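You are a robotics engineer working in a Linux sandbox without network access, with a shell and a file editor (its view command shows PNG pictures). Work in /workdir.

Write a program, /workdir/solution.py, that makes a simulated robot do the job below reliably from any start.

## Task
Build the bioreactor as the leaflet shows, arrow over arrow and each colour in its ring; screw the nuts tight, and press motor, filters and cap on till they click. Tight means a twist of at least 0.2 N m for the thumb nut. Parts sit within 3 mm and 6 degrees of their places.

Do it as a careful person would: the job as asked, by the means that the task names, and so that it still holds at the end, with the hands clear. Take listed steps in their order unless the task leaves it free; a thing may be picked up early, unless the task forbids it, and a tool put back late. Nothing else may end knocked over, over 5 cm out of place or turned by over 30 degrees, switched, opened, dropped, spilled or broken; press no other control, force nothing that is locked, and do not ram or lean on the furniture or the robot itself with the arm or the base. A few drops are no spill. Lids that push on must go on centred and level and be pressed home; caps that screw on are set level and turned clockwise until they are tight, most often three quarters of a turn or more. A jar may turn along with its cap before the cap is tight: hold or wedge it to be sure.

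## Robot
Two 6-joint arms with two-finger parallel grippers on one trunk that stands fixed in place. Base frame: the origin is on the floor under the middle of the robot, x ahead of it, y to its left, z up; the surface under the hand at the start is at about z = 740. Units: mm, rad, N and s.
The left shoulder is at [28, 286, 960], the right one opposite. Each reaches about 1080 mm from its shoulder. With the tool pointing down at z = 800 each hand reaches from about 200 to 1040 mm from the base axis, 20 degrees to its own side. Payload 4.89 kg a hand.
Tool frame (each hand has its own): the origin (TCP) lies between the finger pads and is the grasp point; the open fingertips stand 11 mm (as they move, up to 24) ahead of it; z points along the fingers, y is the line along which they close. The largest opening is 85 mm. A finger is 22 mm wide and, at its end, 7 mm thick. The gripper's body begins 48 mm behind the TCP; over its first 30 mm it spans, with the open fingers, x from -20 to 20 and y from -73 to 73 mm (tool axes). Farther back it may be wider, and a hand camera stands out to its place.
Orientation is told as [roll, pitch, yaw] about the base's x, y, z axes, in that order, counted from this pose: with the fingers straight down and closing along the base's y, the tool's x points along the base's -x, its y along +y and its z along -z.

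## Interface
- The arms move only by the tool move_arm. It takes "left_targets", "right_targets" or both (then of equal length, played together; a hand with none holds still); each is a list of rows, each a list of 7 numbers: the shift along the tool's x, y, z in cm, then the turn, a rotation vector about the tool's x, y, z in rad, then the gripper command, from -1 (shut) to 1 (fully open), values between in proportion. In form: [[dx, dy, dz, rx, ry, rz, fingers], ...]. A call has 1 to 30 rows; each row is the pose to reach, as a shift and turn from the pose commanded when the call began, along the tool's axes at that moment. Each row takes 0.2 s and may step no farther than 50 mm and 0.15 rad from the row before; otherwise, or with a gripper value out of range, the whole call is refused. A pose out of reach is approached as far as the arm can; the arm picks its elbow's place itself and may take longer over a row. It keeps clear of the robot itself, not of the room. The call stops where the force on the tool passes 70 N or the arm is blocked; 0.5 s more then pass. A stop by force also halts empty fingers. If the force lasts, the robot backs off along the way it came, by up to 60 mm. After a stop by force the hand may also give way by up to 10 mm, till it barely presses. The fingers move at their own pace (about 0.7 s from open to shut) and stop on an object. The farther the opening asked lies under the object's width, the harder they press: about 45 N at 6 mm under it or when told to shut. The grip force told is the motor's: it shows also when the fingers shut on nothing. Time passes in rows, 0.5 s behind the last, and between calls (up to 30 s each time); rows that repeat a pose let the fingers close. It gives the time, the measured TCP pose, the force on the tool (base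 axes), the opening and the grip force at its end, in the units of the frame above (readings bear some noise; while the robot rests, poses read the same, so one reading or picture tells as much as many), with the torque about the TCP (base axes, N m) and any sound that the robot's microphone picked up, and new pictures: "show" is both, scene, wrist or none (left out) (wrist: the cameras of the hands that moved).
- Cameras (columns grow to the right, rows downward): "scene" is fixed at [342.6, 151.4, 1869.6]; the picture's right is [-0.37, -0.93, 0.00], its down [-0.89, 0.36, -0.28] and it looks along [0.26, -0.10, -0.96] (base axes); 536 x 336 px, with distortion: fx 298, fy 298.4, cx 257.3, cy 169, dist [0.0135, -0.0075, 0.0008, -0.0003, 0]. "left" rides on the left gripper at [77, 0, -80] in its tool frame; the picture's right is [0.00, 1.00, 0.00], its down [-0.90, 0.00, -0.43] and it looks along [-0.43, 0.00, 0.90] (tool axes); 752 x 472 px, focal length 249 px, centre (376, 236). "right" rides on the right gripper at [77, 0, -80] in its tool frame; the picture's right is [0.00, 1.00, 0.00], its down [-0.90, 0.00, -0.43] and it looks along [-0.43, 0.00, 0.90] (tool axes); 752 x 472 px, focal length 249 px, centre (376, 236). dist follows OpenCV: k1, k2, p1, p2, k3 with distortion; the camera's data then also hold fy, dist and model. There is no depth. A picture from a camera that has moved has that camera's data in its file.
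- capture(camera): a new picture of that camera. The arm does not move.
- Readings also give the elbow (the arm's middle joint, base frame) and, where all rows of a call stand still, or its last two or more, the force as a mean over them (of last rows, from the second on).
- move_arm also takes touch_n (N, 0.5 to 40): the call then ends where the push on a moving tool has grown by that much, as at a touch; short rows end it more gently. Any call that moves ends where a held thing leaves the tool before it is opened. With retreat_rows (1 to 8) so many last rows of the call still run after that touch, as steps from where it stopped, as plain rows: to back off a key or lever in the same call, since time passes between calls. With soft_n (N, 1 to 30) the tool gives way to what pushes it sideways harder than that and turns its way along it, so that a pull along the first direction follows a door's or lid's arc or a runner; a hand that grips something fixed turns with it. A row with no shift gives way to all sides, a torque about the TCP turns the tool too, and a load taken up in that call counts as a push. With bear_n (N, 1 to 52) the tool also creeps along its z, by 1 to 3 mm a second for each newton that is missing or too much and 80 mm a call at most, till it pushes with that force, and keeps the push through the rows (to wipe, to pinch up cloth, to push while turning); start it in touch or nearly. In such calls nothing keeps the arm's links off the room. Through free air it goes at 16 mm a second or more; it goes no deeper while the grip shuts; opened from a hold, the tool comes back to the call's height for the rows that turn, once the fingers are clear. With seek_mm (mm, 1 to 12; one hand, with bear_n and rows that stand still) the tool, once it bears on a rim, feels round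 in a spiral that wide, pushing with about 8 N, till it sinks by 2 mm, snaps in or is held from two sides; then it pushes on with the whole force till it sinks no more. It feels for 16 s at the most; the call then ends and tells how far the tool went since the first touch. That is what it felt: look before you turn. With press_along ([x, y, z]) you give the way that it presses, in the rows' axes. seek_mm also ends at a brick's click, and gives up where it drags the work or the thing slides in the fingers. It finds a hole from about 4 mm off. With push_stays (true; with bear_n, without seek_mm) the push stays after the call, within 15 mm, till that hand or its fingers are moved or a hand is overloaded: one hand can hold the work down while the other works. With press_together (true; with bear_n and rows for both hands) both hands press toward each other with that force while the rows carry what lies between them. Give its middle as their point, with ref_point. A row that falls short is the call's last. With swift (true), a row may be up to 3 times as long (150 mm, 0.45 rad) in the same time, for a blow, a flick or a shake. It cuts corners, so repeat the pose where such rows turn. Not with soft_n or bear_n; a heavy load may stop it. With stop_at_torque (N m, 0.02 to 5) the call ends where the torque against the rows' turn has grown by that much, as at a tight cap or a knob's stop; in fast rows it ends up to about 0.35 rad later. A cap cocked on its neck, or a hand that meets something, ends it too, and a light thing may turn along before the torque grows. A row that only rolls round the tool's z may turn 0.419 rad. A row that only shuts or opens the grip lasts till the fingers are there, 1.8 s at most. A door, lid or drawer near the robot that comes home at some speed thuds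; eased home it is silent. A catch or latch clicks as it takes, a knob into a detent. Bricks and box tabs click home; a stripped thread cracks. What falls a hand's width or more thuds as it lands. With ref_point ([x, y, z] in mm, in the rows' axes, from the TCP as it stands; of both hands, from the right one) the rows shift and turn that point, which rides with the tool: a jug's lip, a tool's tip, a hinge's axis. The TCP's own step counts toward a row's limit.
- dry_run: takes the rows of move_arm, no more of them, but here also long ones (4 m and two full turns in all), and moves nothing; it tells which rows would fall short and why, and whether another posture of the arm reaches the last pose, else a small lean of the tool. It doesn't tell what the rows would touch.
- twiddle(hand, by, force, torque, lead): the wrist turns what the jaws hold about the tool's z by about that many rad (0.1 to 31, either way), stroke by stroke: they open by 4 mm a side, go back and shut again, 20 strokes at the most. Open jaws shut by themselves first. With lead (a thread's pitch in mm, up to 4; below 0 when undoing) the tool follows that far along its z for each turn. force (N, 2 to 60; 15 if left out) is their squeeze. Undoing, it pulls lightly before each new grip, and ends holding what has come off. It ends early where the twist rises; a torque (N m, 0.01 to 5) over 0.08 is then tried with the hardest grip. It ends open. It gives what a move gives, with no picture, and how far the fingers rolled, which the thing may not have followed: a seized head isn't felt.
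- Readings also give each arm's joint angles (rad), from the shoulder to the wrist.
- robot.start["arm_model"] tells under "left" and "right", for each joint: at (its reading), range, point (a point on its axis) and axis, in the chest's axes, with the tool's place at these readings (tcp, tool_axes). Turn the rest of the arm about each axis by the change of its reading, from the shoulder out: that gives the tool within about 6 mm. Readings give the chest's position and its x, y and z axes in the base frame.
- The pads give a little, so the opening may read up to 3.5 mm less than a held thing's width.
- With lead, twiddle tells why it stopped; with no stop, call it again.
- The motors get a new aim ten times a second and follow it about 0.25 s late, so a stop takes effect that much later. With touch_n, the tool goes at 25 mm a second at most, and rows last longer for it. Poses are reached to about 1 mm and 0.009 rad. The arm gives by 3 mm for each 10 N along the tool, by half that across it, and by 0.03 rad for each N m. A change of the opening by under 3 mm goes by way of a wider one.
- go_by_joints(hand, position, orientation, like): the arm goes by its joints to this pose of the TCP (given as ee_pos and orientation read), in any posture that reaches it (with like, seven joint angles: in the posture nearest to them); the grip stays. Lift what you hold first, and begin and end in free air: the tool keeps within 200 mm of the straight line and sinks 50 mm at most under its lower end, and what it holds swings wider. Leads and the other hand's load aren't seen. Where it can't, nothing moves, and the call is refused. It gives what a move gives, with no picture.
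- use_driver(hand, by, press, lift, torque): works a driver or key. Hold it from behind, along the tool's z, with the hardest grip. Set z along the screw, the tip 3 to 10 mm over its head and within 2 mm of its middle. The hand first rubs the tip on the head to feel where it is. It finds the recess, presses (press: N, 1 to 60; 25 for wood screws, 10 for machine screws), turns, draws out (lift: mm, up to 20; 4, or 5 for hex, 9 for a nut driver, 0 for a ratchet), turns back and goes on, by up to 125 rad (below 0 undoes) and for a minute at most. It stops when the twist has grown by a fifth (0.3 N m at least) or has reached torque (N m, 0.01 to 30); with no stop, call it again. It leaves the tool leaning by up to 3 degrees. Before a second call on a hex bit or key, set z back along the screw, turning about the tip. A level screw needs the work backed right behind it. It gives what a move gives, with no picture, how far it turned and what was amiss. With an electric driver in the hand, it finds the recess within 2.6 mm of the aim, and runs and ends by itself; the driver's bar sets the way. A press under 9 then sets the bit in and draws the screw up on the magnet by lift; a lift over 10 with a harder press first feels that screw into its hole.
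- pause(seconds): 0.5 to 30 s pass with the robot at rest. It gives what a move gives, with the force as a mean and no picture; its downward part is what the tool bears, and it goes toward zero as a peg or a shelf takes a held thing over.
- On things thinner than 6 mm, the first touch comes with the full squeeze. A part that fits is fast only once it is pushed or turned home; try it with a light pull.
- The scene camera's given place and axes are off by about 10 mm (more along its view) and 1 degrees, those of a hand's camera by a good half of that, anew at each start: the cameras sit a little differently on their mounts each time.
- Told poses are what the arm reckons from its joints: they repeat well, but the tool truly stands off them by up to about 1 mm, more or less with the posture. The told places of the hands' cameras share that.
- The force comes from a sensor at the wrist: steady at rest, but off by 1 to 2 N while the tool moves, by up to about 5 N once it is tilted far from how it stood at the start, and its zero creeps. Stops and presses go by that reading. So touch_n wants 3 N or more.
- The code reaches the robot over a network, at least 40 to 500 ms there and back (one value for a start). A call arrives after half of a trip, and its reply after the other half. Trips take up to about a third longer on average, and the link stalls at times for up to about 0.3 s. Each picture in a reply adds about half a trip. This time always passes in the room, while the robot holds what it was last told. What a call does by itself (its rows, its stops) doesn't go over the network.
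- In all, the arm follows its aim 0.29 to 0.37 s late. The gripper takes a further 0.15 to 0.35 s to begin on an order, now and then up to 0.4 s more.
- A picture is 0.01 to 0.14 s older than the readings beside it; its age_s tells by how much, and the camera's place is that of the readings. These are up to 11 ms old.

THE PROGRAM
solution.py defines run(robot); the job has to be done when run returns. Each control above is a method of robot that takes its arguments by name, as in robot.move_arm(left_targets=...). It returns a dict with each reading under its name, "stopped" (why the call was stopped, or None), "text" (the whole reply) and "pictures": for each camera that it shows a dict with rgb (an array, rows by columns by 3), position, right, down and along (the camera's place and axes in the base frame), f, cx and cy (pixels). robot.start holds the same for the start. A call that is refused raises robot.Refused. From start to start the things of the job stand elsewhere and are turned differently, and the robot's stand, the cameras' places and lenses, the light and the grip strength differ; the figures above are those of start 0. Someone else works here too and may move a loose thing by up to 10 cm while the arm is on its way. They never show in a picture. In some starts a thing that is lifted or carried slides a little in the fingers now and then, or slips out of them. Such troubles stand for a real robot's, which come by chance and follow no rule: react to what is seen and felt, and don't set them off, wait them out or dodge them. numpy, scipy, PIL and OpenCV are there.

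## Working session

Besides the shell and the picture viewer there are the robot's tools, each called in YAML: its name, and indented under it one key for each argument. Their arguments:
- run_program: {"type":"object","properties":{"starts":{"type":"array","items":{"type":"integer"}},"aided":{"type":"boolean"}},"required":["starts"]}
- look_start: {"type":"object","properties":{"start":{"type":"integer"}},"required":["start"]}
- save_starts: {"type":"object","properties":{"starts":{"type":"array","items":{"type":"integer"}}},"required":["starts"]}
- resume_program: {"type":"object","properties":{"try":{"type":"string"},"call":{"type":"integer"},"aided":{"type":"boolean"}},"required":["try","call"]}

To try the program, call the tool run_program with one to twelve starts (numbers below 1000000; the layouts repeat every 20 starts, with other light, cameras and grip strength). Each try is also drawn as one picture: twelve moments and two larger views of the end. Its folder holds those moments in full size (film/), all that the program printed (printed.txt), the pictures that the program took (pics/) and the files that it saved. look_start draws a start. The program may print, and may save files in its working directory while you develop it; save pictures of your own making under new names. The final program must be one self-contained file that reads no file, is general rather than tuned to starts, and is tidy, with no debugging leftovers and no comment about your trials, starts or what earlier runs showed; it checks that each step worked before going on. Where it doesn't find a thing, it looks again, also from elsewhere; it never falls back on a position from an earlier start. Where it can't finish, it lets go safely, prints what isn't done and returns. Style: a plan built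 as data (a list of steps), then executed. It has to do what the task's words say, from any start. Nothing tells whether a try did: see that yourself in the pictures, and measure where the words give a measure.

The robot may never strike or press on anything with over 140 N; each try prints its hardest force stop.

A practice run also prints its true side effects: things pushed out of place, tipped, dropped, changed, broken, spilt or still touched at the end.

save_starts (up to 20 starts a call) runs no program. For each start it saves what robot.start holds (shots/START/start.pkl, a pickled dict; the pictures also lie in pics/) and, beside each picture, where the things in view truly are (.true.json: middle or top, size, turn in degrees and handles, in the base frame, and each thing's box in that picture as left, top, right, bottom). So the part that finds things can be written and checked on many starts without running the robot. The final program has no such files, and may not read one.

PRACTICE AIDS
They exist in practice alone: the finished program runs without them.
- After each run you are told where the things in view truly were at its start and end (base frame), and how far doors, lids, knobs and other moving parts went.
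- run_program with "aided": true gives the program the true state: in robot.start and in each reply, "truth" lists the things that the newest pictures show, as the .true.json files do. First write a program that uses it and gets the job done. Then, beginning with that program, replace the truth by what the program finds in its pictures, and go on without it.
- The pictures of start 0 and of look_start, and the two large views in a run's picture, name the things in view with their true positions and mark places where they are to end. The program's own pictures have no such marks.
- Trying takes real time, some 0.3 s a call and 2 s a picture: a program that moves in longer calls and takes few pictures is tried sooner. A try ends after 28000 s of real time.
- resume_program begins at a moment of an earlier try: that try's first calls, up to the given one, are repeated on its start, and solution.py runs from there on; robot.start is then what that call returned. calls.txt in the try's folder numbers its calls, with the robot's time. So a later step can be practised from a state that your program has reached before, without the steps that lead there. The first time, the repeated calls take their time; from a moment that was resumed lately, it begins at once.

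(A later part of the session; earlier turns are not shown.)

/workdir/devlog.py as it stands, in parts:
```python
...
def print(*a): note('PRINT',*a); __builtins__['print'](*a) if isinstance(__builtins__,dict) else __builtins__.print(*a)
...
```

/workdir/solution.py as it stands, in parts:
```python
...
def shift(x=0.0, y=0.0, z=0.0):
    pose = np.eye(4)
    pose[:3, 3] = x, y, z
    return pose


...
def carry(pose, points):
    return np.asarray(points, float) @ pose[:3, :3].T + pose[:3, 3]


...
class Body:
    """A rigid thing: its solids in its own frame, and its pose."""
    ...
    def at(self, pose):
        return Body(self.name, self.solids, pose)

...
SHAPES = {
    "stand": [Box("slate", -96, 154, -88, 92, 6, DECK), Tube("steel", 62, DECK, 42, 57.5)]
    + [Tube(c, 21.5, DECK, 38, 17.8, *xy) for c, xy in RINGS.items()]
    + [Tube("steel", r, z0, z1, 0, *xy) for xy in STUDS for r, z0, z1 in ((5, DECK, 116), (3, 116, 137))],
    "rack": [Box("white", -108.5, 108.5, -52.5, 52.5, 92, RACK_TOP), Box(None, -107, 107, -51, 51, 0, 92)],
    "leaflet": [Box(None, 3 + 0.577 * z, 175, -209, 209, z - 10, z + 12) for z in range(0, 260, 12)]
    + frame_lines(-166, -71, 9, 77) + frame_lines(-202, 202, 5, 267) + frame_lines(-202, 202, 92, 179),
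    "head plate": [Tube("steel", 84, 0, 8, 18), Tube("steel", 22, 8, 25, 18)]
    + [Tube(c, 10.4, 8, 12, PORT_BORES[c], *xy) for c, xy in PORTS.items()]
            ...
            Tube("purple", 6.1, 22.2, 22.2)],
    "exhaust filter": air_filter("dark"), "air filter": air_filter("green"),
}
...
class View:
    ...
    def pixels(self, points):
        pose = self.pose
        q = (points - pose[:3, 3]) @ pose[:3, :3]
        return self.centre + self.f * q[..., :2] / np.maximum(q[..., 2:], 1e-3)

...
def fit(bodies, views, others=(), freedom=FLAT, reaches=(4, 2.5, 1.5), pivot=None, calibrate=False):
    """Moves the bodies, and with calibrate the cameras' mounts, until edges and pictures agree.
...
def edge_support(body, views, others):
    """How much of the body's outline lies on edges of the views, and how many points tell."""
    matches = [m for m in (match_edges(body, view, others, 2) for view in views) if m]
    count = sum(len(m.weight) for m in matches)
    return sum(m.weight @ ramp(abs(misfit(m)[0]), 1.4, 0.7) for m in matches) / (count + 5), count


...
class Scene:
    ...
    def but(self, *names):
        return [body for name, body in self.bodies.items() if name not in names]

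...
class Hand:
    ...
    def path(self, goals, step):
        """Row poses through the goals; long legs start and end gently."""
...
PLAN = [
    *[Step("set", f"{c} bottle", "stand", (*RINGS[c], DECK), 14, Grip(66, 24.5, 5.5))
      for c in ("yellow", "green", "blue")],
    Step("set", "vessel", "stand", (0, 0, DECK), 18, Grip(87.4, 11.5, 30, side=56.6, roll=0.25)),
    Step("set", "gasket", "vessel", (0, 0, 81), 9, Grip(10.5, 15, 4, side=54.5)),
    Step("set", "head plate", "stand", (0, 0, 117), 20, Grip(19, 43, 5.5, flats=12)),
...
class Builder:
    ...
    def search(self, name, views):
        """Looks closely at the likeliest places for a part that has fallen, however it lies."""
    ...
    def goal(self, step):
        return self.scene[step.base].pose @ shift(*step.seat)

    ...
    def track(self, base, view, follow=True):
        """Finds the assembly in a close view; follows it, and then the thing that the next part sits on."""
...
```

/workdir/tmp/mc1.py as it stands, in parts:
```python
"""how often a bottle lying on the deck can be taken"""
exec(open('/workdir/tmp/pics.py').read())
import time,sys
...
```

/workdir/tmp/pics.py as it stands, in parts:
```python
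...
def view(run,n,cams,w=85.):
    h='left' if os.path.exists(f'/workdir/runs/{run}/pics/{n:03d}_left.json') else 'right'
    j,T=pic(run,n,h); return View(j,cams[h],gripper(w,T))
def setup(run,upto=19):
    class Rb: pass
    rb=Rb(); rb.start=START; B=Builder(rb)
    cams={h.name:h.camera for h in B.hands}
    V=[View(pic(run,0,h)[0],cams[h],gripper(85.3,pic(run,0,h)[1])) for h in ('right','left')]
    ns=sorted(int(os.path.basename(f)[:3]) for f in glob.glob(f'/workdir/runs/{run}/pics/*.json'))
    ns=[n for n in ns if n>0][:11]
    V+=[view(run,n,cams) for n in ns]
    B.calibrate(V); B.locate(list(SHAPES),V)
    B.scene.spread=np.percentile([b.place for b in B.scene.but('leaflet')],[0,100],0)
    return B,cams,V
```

View /workdir/tmp/a.png

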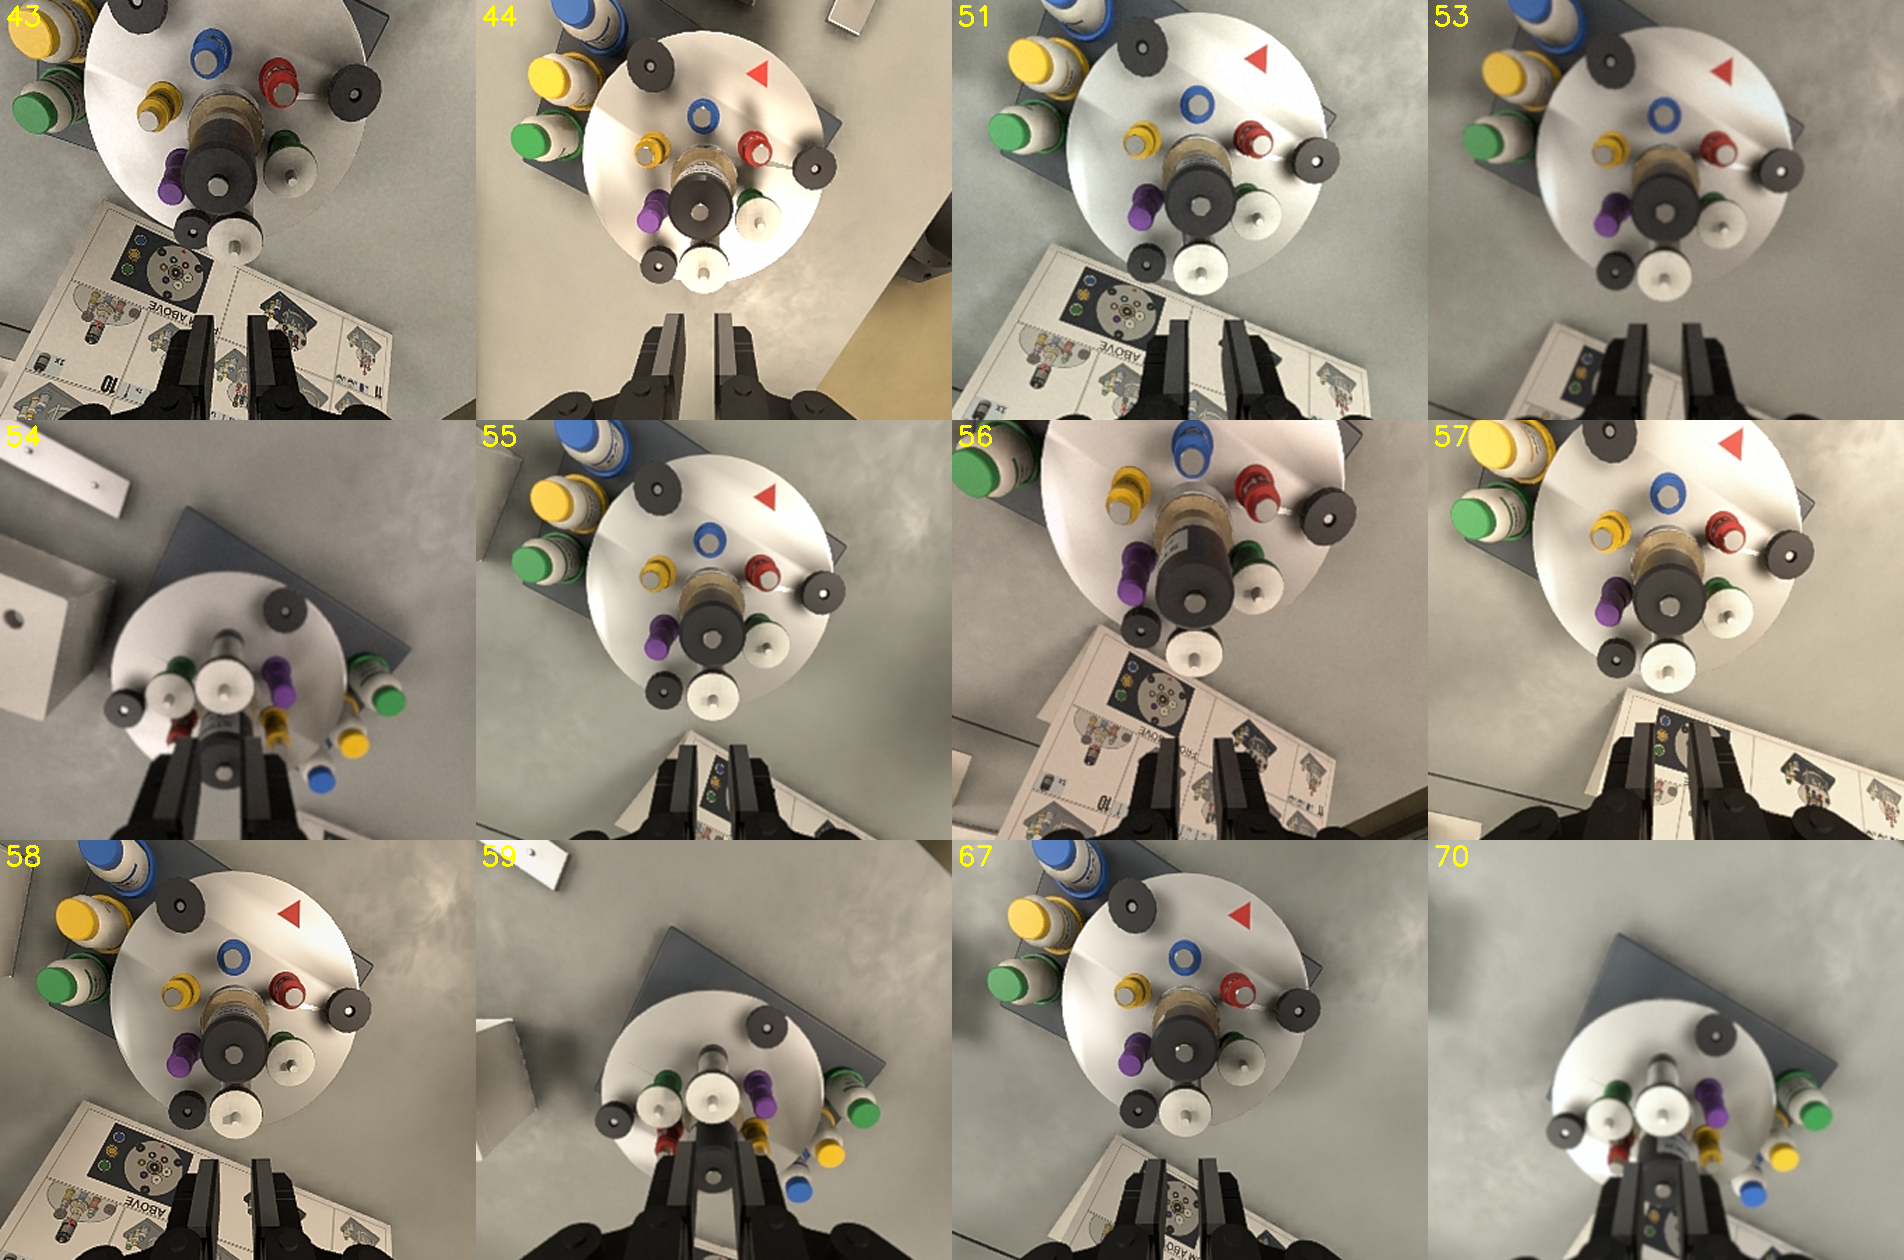

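View /workdir/runs/025_start57/film.png

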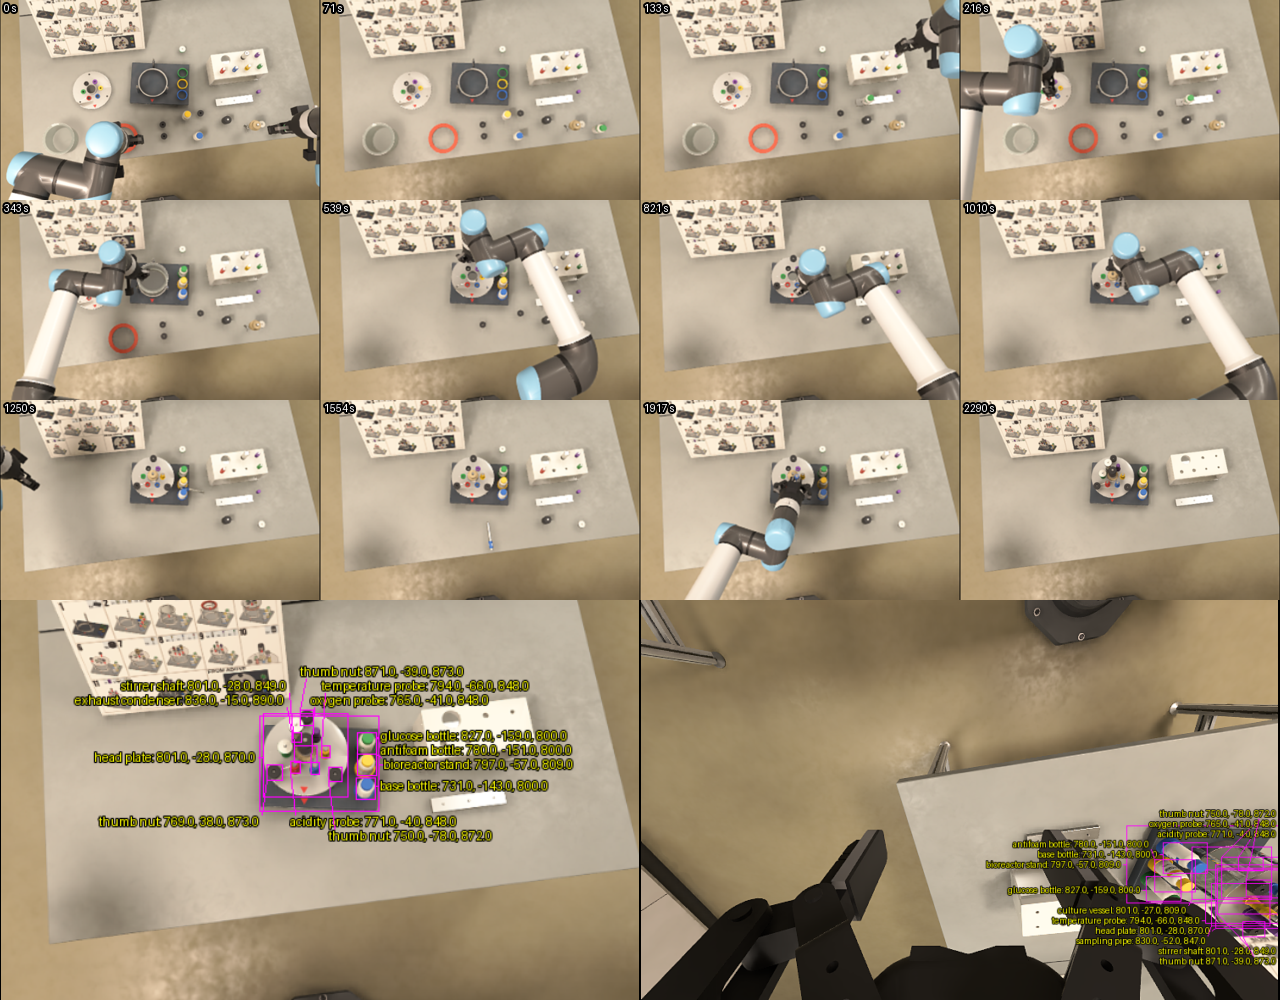

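```bash
cd /workdir && cat > tmp/chk.py <<'E'
exec(open('/workdir/tmp/pics.py').read())
def note(*a): pass
ims=[]
for d in sorted(glob.glob('runs/025_start*'))[int(sys.argv[1])::2]:
    run=os.path.basename(d); B,cams,V=setup(run); S=B.scene
    ns=sorted({int(os.path.basename(f)[:3]) for f in glob.glob(d+'/pics/*.json')})
    W=[view(run,ns[-1],cams,12.)]; W2=[view(run,n,cams,6.) for n in ns[-3:-1]]
    for st in PLAN:
        if st.action in('set','click'): S.bodies[st.part]=Body(st.part,SHAPES[st.part],B.goal(st)); B.built.append(st.part)
        if st.action=='screw': S[st.part].pose=B.goal(st)@shift(z=-6)
    B.track('head plate',W[0]); out=[]
    for name in ('motor','cap','air filter','exhaust filter'):
        vs=W+(W2 if name!='exhaust filter' else [])
        b=S[name].at(S[name].pose); fit([b],vs,S.but(name),np.array([3,3,5,1e-3,1e-3,1e-3]),(4,3,2,1.5))
        out.append(f"{name} {(b.place-S[name].place).round(1)} ({edge_support(b,vs,S.but(name))[0]:.2f})")
    print(run[-2:],' '.join(out),flush=True)
    v=W2[-1]; held=carry(v.hand.pose,[0,0,22]); row=[]
    for p in (S['air filter'].middle,held):
        x,y=v.pixels(p).astype(int); row.append(cv2.resize(v.rgb[max(y-45,0):y+45,x-45:x+45,::-1],(230,230),interpolation=cv2.INTER_CUBIC))
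    im=np.hstack(row); cv2.putText(im,run[-2:],(5,25),0,0.9,(0,255,255),2); cv2.imwrite(f'tmp/f_{run[-2:]}.png',im)
E
(python3 tmp/chk.py 0 & python3 tmp/chk.py 1; wait) | sort; python3 - <<'E'
import cv2,glob,numpy as np,re
ims=[cv2.imread(f) for f in sorted(glob.glob('/workdir/tmp/f_??.png'))]
cv2.imwrite('/workdir/tmp/a.png',np.vstack([np.hstack(ims[i:i+4]) for i in (0,4,8)]))
for f in sorted(glob.glob('/workdir/runs/018*/calls.log')):
    best={};cur=None;T=[]
    for l in open(f):
        m=re.search(r'stance (nut \d)',l)
        if m: cur=m.group(1);T=[]
        m=re.search(r'stop_at_torque.* T=\[[^,]*,[^,]*,([-\d.]+)\]',l)
        if m: T.append(float(m.group(1)))
        if 'tightened' in l: best[cur]=max(T)
    print(f.split('/')[3],best)
E
cmp solution.py tmp/final_025.py && echo same; grep -n -i -E "trial|debug|truth|open\(|pickle|start [0-9]|practice" solution.py; grep -n "print(" solution.py
```

```text
43 motor [-0.4  0.3  0.6] (0.71) cap [-0.4 -0.1 -0.2] (0.80) air filter [-1.1 -1.6  3.8] (0.71) exhaust filter [-1.  -0.5  3.2] (0.78)
44 motor [ 0.2  0.7 -1.1] (0.65) cap [ 0.5 -0.3 -0.7] (0.75) air filter [ 0.4 -0.7  1.5] (0.67) exhaust filter [ 0.2 -1.6  4.2] (0.79)
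51 motor [ 0.1 -0.3  0.9] (0.55) cap [ 0.1  0.4 -0.6] (0.68) air filter [-0.3 -1.   2.4] (0.84) exhaust filter [-1.4 -0.5  4.3] (0.87)
53 motor [-0.6 -0.1 -0.2] (0.63) cap [ 0.1 -0.8 -1.5] (0.66) air filter [ 0.1 -0.4  1.6] (0.72) exhaust filter [-1.5 -1.3  4.6] (0.83)
54 motor [ 1.3 -0.  -1.7] (0.72) cap [ 0.6  0.  -1.3] (0.64) air filter [-0.4 -0.5  0.9] (0.76) exhaust filter [-1.3 -0.6  4.9] (0.84)
55 motor [-0.4  0.2  0.5] (0.69) cap [ 0.1  0.3 -0.5] (0.69) air filter [-0.3 -1.   2.2] (0.79) exhaust filter [-1.5 -0.7  4. ] (0.86)
56 motor [ 0.1 -0.1  0.6] (0.64) cap [-0.1  0.3 -0.5] (0.71) air filter [-0.7 -1.5  2.5] (0.82) exhaust filter [-1.2 -1.2  3.5] (0.86)
57 motor [-0.2  0.   0. ] (0.68) cap [-0.1 -0.3 -0.9] (0.67) air filter [-0.8 -0.4  2.3] (0.81) exhaust filter [-1.6 -0.7  3.5] (0.84)
58 motor [-0.3  0.   1.2] (0.71) cap [-0.1 -0.  -0.4] (0.67) air filter [-0.4 -0.4  0.9] (0.82) exhaust filter [-1.1 -0.3  3.3] (0.84)
59 motor [-0.1  0.3  0.2] (0.74) cap [ 0.3 -0.2 -0.2] (0.72) air filter [-1.3 -0.7  3.9] (0.82) exhaust filter [-1.  -0.8  5. ] (0.86)
67 motor [ 0.1 -0.1  0.4] (0.62) cap [-0.4 -0.1 -0.7] (0.68) air filter [-0.8 -0.5  2.4] (0.74) exhaust filter [-1.  -1.1  3.6] (0.83)
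70 motor [-0.1  0.1  1. ] (0.50) cap [ 0.1  0.6 -1. ] (0.65) air filter [-1.8 -0.4  5.6] (0.69) exhaust filter [-1.6 -0.9  6.2] (0.81)
018_start20 {'nut 3': -0.06, 'nut 2': -0.07, 'nut 1': 0.03}
018_start21 {'nut 3': -0.17, 'nut 2': -0.22, 'nut 1': 0.06}
018_start22 {'nut 3': -0.24, 'nut 2': -0.25, 'nut 1': 0.04}
018_start25 {'nut 3': -0.15, 'nut 2': -0.24, 'nut 1': 0.08}
018_start26 {'nut 3': -0.38, 'nut 2': -0.3, 'nut 1': 0.06}
018_start27 {'nut 3': -0.05, 'nut 2': -0.09, 'nut 1': 0.07}
018_start29 {'nut 3': -0.42, 'nut 2': -0.25, 'nut 1': 0.06}
018_start30 {'nut 3': -0.27, 'nut 2': -0.21, 'nut 1': 0.07}
018_start32 {'nut 3': -0.1, 'nut 2': -0.11, 'nut 1': 0.03}
018_start33 {'nut 3': -0.06, 'nut 2': -0.12, 'nut 1': 0.05}
018_start34 {'nut 3': -0.35, 'nut 2': -0.39, 'nut 1': 0.04}
018_start39 {'nut 3': -0.26, 'nut 2': -0.23, 'nut 1': 0.06}
same
1789:            print("While letting go:", trouble)
1807:                print(f"{step.part}: {trouble}")
1824:        print(trouble)
1826:        print("Not done:", ", ".join(f"{step.action} {step.part}" for step in steps))
1828:        print("The bioreactor is built.")
```

View /workdir/tmp/a.png

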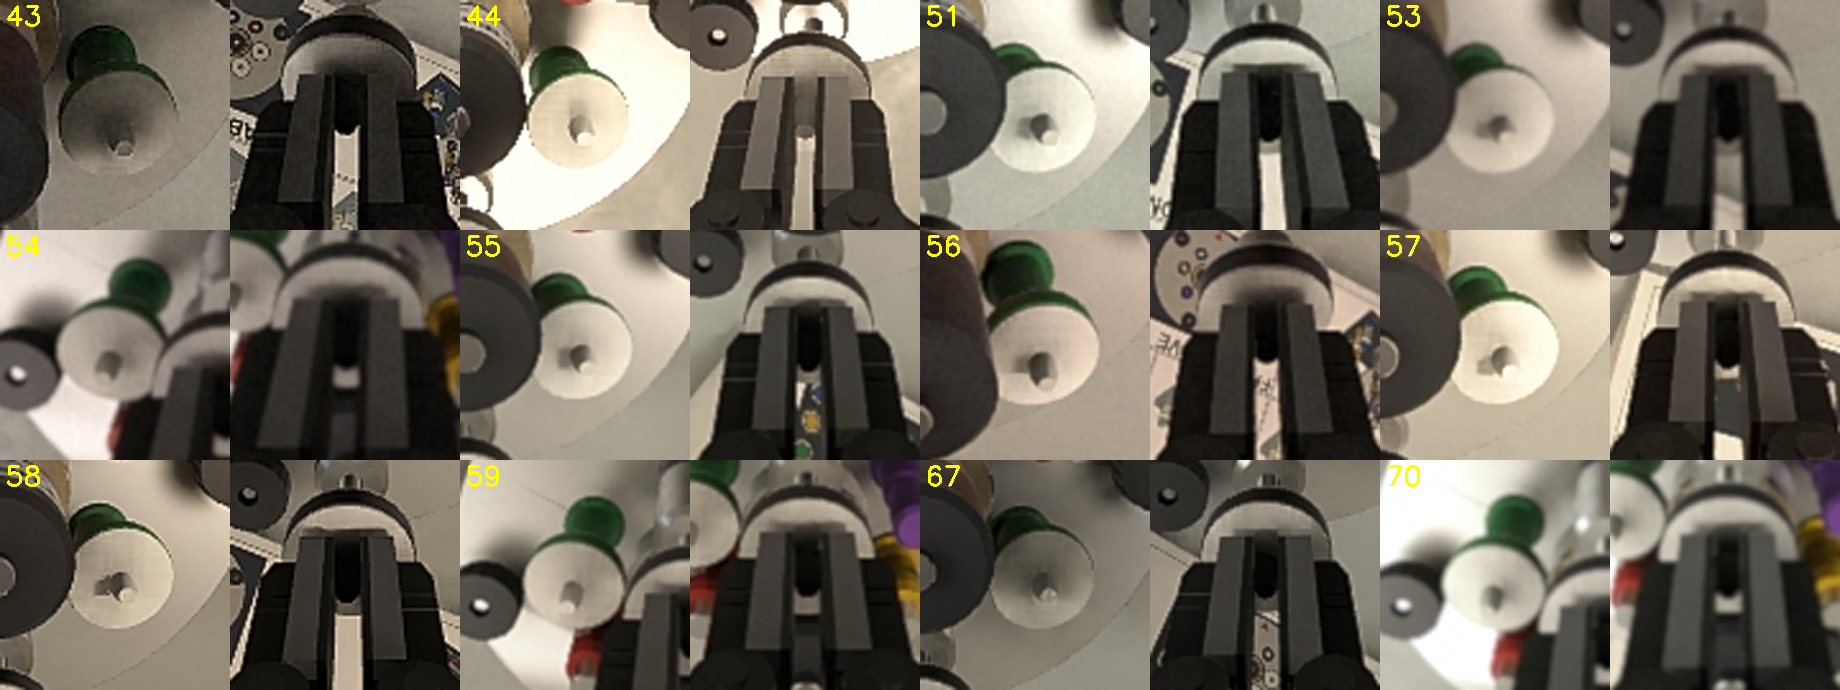

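```bash
cd /workdir; cmp solution.py tmp/final_025.py && echo same; ls runs | tail -40; cat lg; grep -n "def tighten" -A75 solution.py
```

```text
same
019_start29
019_start30
019_start31
019_start33
019_start34
019_start35
019_start38
020_start23
020_start24
020_start40
020_start41
020_start42
020_start45
020_start46
020_start47
020_start48
020_start49
020_start50
020_start52
021_start47
022_start50
023_start3
023_start50
023_start7
024_start11
024_start3
024_start50
024_start7
025_start43
025_start44
025_start51
025_start53
025_start54
025_start55
025_start56
025_start57
025_start58
025_start59
025_start67
025_start70
#!/bin/bash
# lg RUN [from-pattern]  : compact log
python3 - "$@" <<'PY'
import sys,re
L=open(f'/workdir/runs/{sys.argv[1]}/calls.log').read().split('\n')
a=sys.argv[2] if len(sys.argv)>2 else ''; b=sys.argv[3] if len(sys.argv)>3 else None
i=next((k for k,l in enumerate(L) if a in l),0); j=next((k for k,l in enumerate(L) if k>i and b and b in l),len(L))
for l in L[i:j]:
    if 'w=85.' in l and 'STOP' not in l: continue
    if '>> confirm' in l and float(re.search(r' (\d\.\d+) ',l).group(1))>0.45: continue
    l=l.replace('stopped in row ','').replace('the force on the tool changed by as much as was asked','touch').replace('show=wrist ','P ').replace('np.float64','')
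    l=re.sub(r'\((left|right) hand\): ','',l); l=re.sub(r'press_along=\[[^]]*\] ','',l); l=re.sub(r' +',' ',l)
    l=re.sub(r'T=\[[^,]*,[^,]*,([^]]*)\]',r'Tz=\1',l)
    l=re.sub(r" n=\d+ \[[^]]*\]","",l) if "-v" not in sys.argv else l
    l=re.sub(r" ?,? ?.stops so far[^\]]*","",l)
    print(l[:230])
PY
1715:    def tighten(self):
1716-        """Draws the nuts up in turn, until none of them gives much any more."""
1717-        firm = 0
1718-        for name in 4 * NUTS[::-1]:
1719-            firm = firm + 1 if self.draw_up(STEPS[name]) < 0.6 else 1
1720-            if firm == len(NUTS):
1721-                return
1722-
1723-    # ---- the steps
1724-
1725-    def seated(self, step):
1726-        """Whether a part that needs no click lies in its place already."""
1727-        offset = inverse(self.goal(step)) @ self.scene[step.part].pose
1728-        keyed = self.scene[step.part].round or abs(heading(offset)) < 0.1
1729-        home = lean(offset) < 0.1 and np.hypot(*offset[:2, 3]) < 2.5 and offset[2, 3] < 2.5
1730-        return step.action != "click" and keyed and home
1731-
1732-    def relay(self, step):
1733-        """Sets a part that lies badly down in a handier way."""
1734-        scene, places = self.scene, self.scene.open_places(step.part)
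1735-        stands = [self.rack_hole(step.part)] if step.part in RACKED else places
1736-        others = scene.but(step.part)
1737-        relay, way = plan_relay(self.hands, scene[step.part], self.goal(step), step, stands, places, others)
1738-        self.pick(relay, way)
1739-        self.put_down(way.hand, relay.grip, way.place @ inverse(way.grasp))
1740-        self.release(way.hand, relay.grip)
1741-
1742-    def check(self, step, seat, view):
1743-        """Makes sure, in a view from just above, that the part has stayed in its seat."""
1744-        scene = self.scene
1745-        self.track(step.base, view)
1746-        scene[step.part].pose = scene[step.base].pose @ seat
1747-        body, trust = self.refit(scene[step.part], view, NEAR)
1748-        if trust < 0.3 or np.linalg.norm(body.place - scene[step.part].place) > 3.5:
1749-            raise Trouble(f"the {step.part} is not in its place")
1750-        scene.bodies[step.part] = body
1751-
1752-    def mount(self, step):
1753-        scene = self.scene
1754-        way = plan_transfer(self.hands, scene[step.part], self.goal(step), step, scene.but(step.part))
1755-        if way is None:
1756-            self.relay(step)
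1757-            raise Trouble(f"the {step.part} had to be set down first")
1758-        seat = inverse(scene[step.base].pose) @ way.place @ inverse(way.grasp)
1759-        if step.part in BULKY:  # it will hide its seat, so the hand looks at that beforehand
1760-            way.hand.opening = OPEN
1761-            self.travel(way.hand, raised(way.place, step.entry + 7), show="wrist")
1762-            self.track(step.base, way.hand.view())
1763-        self.pick(step, way)
1764-        self.insert(way.hand, step, seat)
1765-        if step.action == "click":
1766-            self.click(way.hand, step)
1767-        self.release(way.hand, step.grip)
1768-        scene[step.part].pose = scene[step.base].pose @ seat
1769-        if step.action != "click":
1770-            self.check(step, seat, way.hand.view())
1771-
1772-    def do(self, step):
1773-        if step.action == "tighten":
1774-            return self.tighten()
1775-        if step.action == "screw":
1776-            return self.screw(step)
1777-        if step.part not in self.scene.bodies:
1778-            raise Trouble(f"the {step.part} is nowhere to be seen")
1779-        if not self.seated(step):
1780-            self.mount(step)
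1781-        self.built.append(step.part)
1782-
1783-    def let_go(self, hand, grip):
1784-        """Puts what the hand still holds back where it was taken, or else straight down, and lifts the hand clear."""
1785-        try:
1786-            if hand.load:
1787-                self.put_down(hand, *self.origin)
1788-        except Trouble as trouble:
1789-            print("While letting go:", trouble)
1790-            if hand.load:
```

```bash
cd /workdir; ls runs/025_start43 runs/018_start20; head -30 runs/025_start43/calls.txt; cat runs/025_start43/printed.txt
```

```text
runs/018_start20:
calls.log
calls.txt
film
film.png
pics
printed.txt
replies.pkl
solution.py
state_0018.pkl
state_0029.pkl
state_0040.pkl
state_0051.pkl
state_0063.pkl
state_0075.pkl
state_0089.pkl
state_0101.pkl
state_0132.pkl
state_0144.pkl
state_0174.pkl
state_0187.pkl
state_0217.pkl
state_0263.pkl
state_0275.pkl
state_0287.pkl
state_0299.pkl
state_0311.pkl
state_0322.pkl
state_0334.pkl
state_0345.pkl
state_0357.pkl
state_0372.pkl
state_0383.pkl

runs/025_start43:
calls.txt
film
film.png
pics
printed.txt
solution.py
1 3.5 s move_arm
2 7.0 s move_arm
3 10.8 s move_arm
4 14.2 s move_arm
5 19.9 s move_arm
6 23.9 s move_arm
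7 27.5 s move_arm
8 30.0 s move_arm
9 33.1 s move_arm
10 36.7 s move_arm
11 40.8 s move_arm
12 45.0 s move_arm
13 48.6 s move_arm
14 75.0 s move_arm
15 81.3 s move_arm
16 85.2 s move_arm
17 88.9 s move_arm
18 92.8 s move_arm
19 101.7 s move_arm
20 104.5 s move_arm
21 106.2 s move_arm
22 107.7 s move_arm
23 113.4 s move_arm
24 115.3 s move_arm
25 117.3 s move_arm
26 118.7 s move_arm
27 122.4 s move_arm
28 124.2 s move_arm
29 126.3 s move_arm
30 132.2 s move_arm
The bioreactor is built.
```

```bash
cd /workdir; sed -n 1590,1722p solution.py
```

```text
        for attempt in range(3):
            tool = self.aim(hand, step, seat)
            hand.move(raised(tool, step.entry + 7), step=5, show="wrist")
            tool = self.aim(hand, step, seat)
            left = (self.thread if step.part in RACKED else self.lower)(hand, tool, step.entry)
            if left > slack and not hand.clicked:
                if hand.load.round:
                    hand.press(8, seek_mm=3 + attempt)
                else:
                    hand.wiggle(2.5, 1.3 + 0.5 * attempt)
                    hand.wiggle(6, 0.7)
                left = hand.pose[2, 3] - tool[2, 3]
            if left < slack or hand.clicked:
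                return
            hand.move(raised(hand.pose, step.entry + 16 - left), step=8, show="wrist")
        raise Trouble(f"the {step.part} does not go in")

    def click(self, hand, step):
        for force in (8, 14, 20, 26):
            if not hand.clicked:
                hand.press(force, rows=5)
        if not hand.clicked:
            raise Trouble(f"the {step.part} did not click")

    def release(self, hand, grip):
        """Opens the fingers a little, if they hold anything, and lifts them clear."""
        hand.load = None
        if hand.width > hand.opening + 1:
            hand.grip(hand.width + grip.span - grip.width + RELEASE_MARGIN)
        hand.move(within_reach(hand, raised(hand.pose, 55)), step=15, show="wrist")

    def put_down(self, hand, grip, pose):
        """Sets the held part down in a pose on the table or in the rack; lays it in the open if it misses its hole."""
        scene, name, lift = self.scene, hand.load.name, lift_height(hand.load.at(pose))
        self.travel(hand, raised(pose @ inverse(hand.load.pose), lift + 5), show="wrist")
        self.look_at_load(hand, grip, hand.view())
        tool = pose @ inverse(hand.load.pose)
        hand.move(raised(tool, lift - 5), step=5)
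        if name not in RACKED or lean(pose) > 0.1:
            self.lower(hand, tool, lift - 15, beyond=15)
        elif self.thread(hand, tool, lift - 15, beyond=15) > lift - 23:
            hand.move(raised(hand.pose, 15))
            self.put_down(hand, grip, plan_laying(hand, scene.open_places(name), scene.but(name)))
        scene[name].pose = hand.pose @ hand.load.pose

    # ---- the nuts

    def approach(self, step):
        """Puts the open fingers around a nut that stands on its stud."""
        others = self.scene.but(step.part)
        way = plan_stance(self.hands, self.goal(step) @ shift(z=-NUT_SINK), step.grip, others)
        if way is None:
            raise Trouble(f"no hand can reach the {step.part}")
        hand, stance = way.hand, inverse(self.scene[step.base].pose) @ way.place
        hand.opening = step.grip.width + STROKE_MARGIN
        self.travel(hand, raised(self.scene[step.base].pose @ stance, 22), show="wrist")
        self.track(step.base, hand.view())
        if hand.move(self.scene[step.base].pose @ stance, step=5, touch_n=5):
            raise Trouble(f"the fingers met something at the {step.part}")
        return way

    def wind(self, way, step, angle, opening, pace, torque, **options):
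        """Turns a nut clockwise by an angle, stroke by stroke. Gives how far it went, and whether the torque ended it.

        Two strokes that end under strain end it too: the nut then holds all that the fingers can give.
        """
        hand, others, wide = way.hand, self.scene.but(step.part), step.grip.width + STROKE_MARGIN
        centre = self.goal(step)[:3, 3] - NUT_SINK * UP
        longest = 1.8 if lean(way.grasp @ DOWN) > 0.05 else 6.0

        def stance(swing=0.0):
            return shift(*centre) @ turn(z=heading(hand.pose @ inverse(way.grasp)) - swing) @ way.grasp

        def room(sense):
            for swing in np.arange(0.1, longest + 0.15, 0.1):
                tool = stance(sense * swing)
                if hand.posture(tool).spare < 6 or hand.gaps(tool, wide, others).min() < 1.5:
                    break
            return swing - 0.1

        turned, strained = 0.0, 0
        while turned < angle - 0.1:
            wanted = min(angle - turned, 29 * pace)
            if room(1) < min(wanted, 2.5):
                if hand.width < wide - 2:
                    hand.grip(wide)
                hand.twist(-min(room(-1), angle - turned - room(1) + 0.2), 0.4, centre, (stance() - hand.pose)[2, 3])
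            for _ in range(2):
                if hand.width > wide - 2 and np.linalg.norm((stance() - hand.pose)[:2, 3]) > 1:
                    hand.move(stance())
            if room(1) < 0.2:
                raise Trouble(f"there is no room to turn the {step.part}")
            if hand.opening != opening:
                hand.grip(opening)
            if abs(hand.width - step.grip.width) > 2 or hand.reading("grip_force") < 2:
                raise Trouble(f"the fingers missed the {step.part}")
            roll, growth = hand.posture(hand.pose).roll, np.clip(torque - hand.reading("torque")[2], 0.1, torque + 0.03)
            stop = hand.twist(min(room(1), wanted), pace, centre, stop_at_torque=float(growth), **options)
            if hand.reading("torque")[2] > 0.67 * torque:
                strained += 1
            else:
                turned += max(roll - hand.posture(hand.pose).roll, 0.1)
            if "torque" in (stop or "") or strained == 2:
                return turned, True
            if stop and "left the tool" not in stop:
                raise Trouble(f"turning the {step.part} was stopped: {stop}")
        return turned, False

    def screw(self, step):
        """Starts a nut on its thread and runs it down, lightly held, to just over the plate."""
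        way, light = self.approach(step), step.grip.width - 3.1
        turned = self.wind(way, step, 8, light, 0.4, 0.14, bear_n=3)[0]
        turned += self.wind(way, step, 34 - turned, light, 0.4, 0.14)[0]
        self.release(way.hand, step.grip)
        self.scene[step.part].pose = self.goal(step) @ shift(z=-step.entry)

    def draw_up(self, step):
        """Tightens one nut with the hardest grip. Gives how far it turned."""
        way = self.approach(step)
        turned, tight = self.wind(way, step, 50, 0, 0.12, TIGHT, bear_n=3)
        self.release(way.hand, step.grip)
        if not tight:
            raise Trouble(f"the {step.part} does not get tight")
        return turned

    def tighten(self):
        """Draws the nuts up in turn, until none of them gives much any more."""
        firm = 0
        for name in 4 * NUTS[::-1]:
            firm = firm + 1 if self.draw_up(STEPS[name]) < 0.6 else 1
            if firm == len(NUTS):
                return
```

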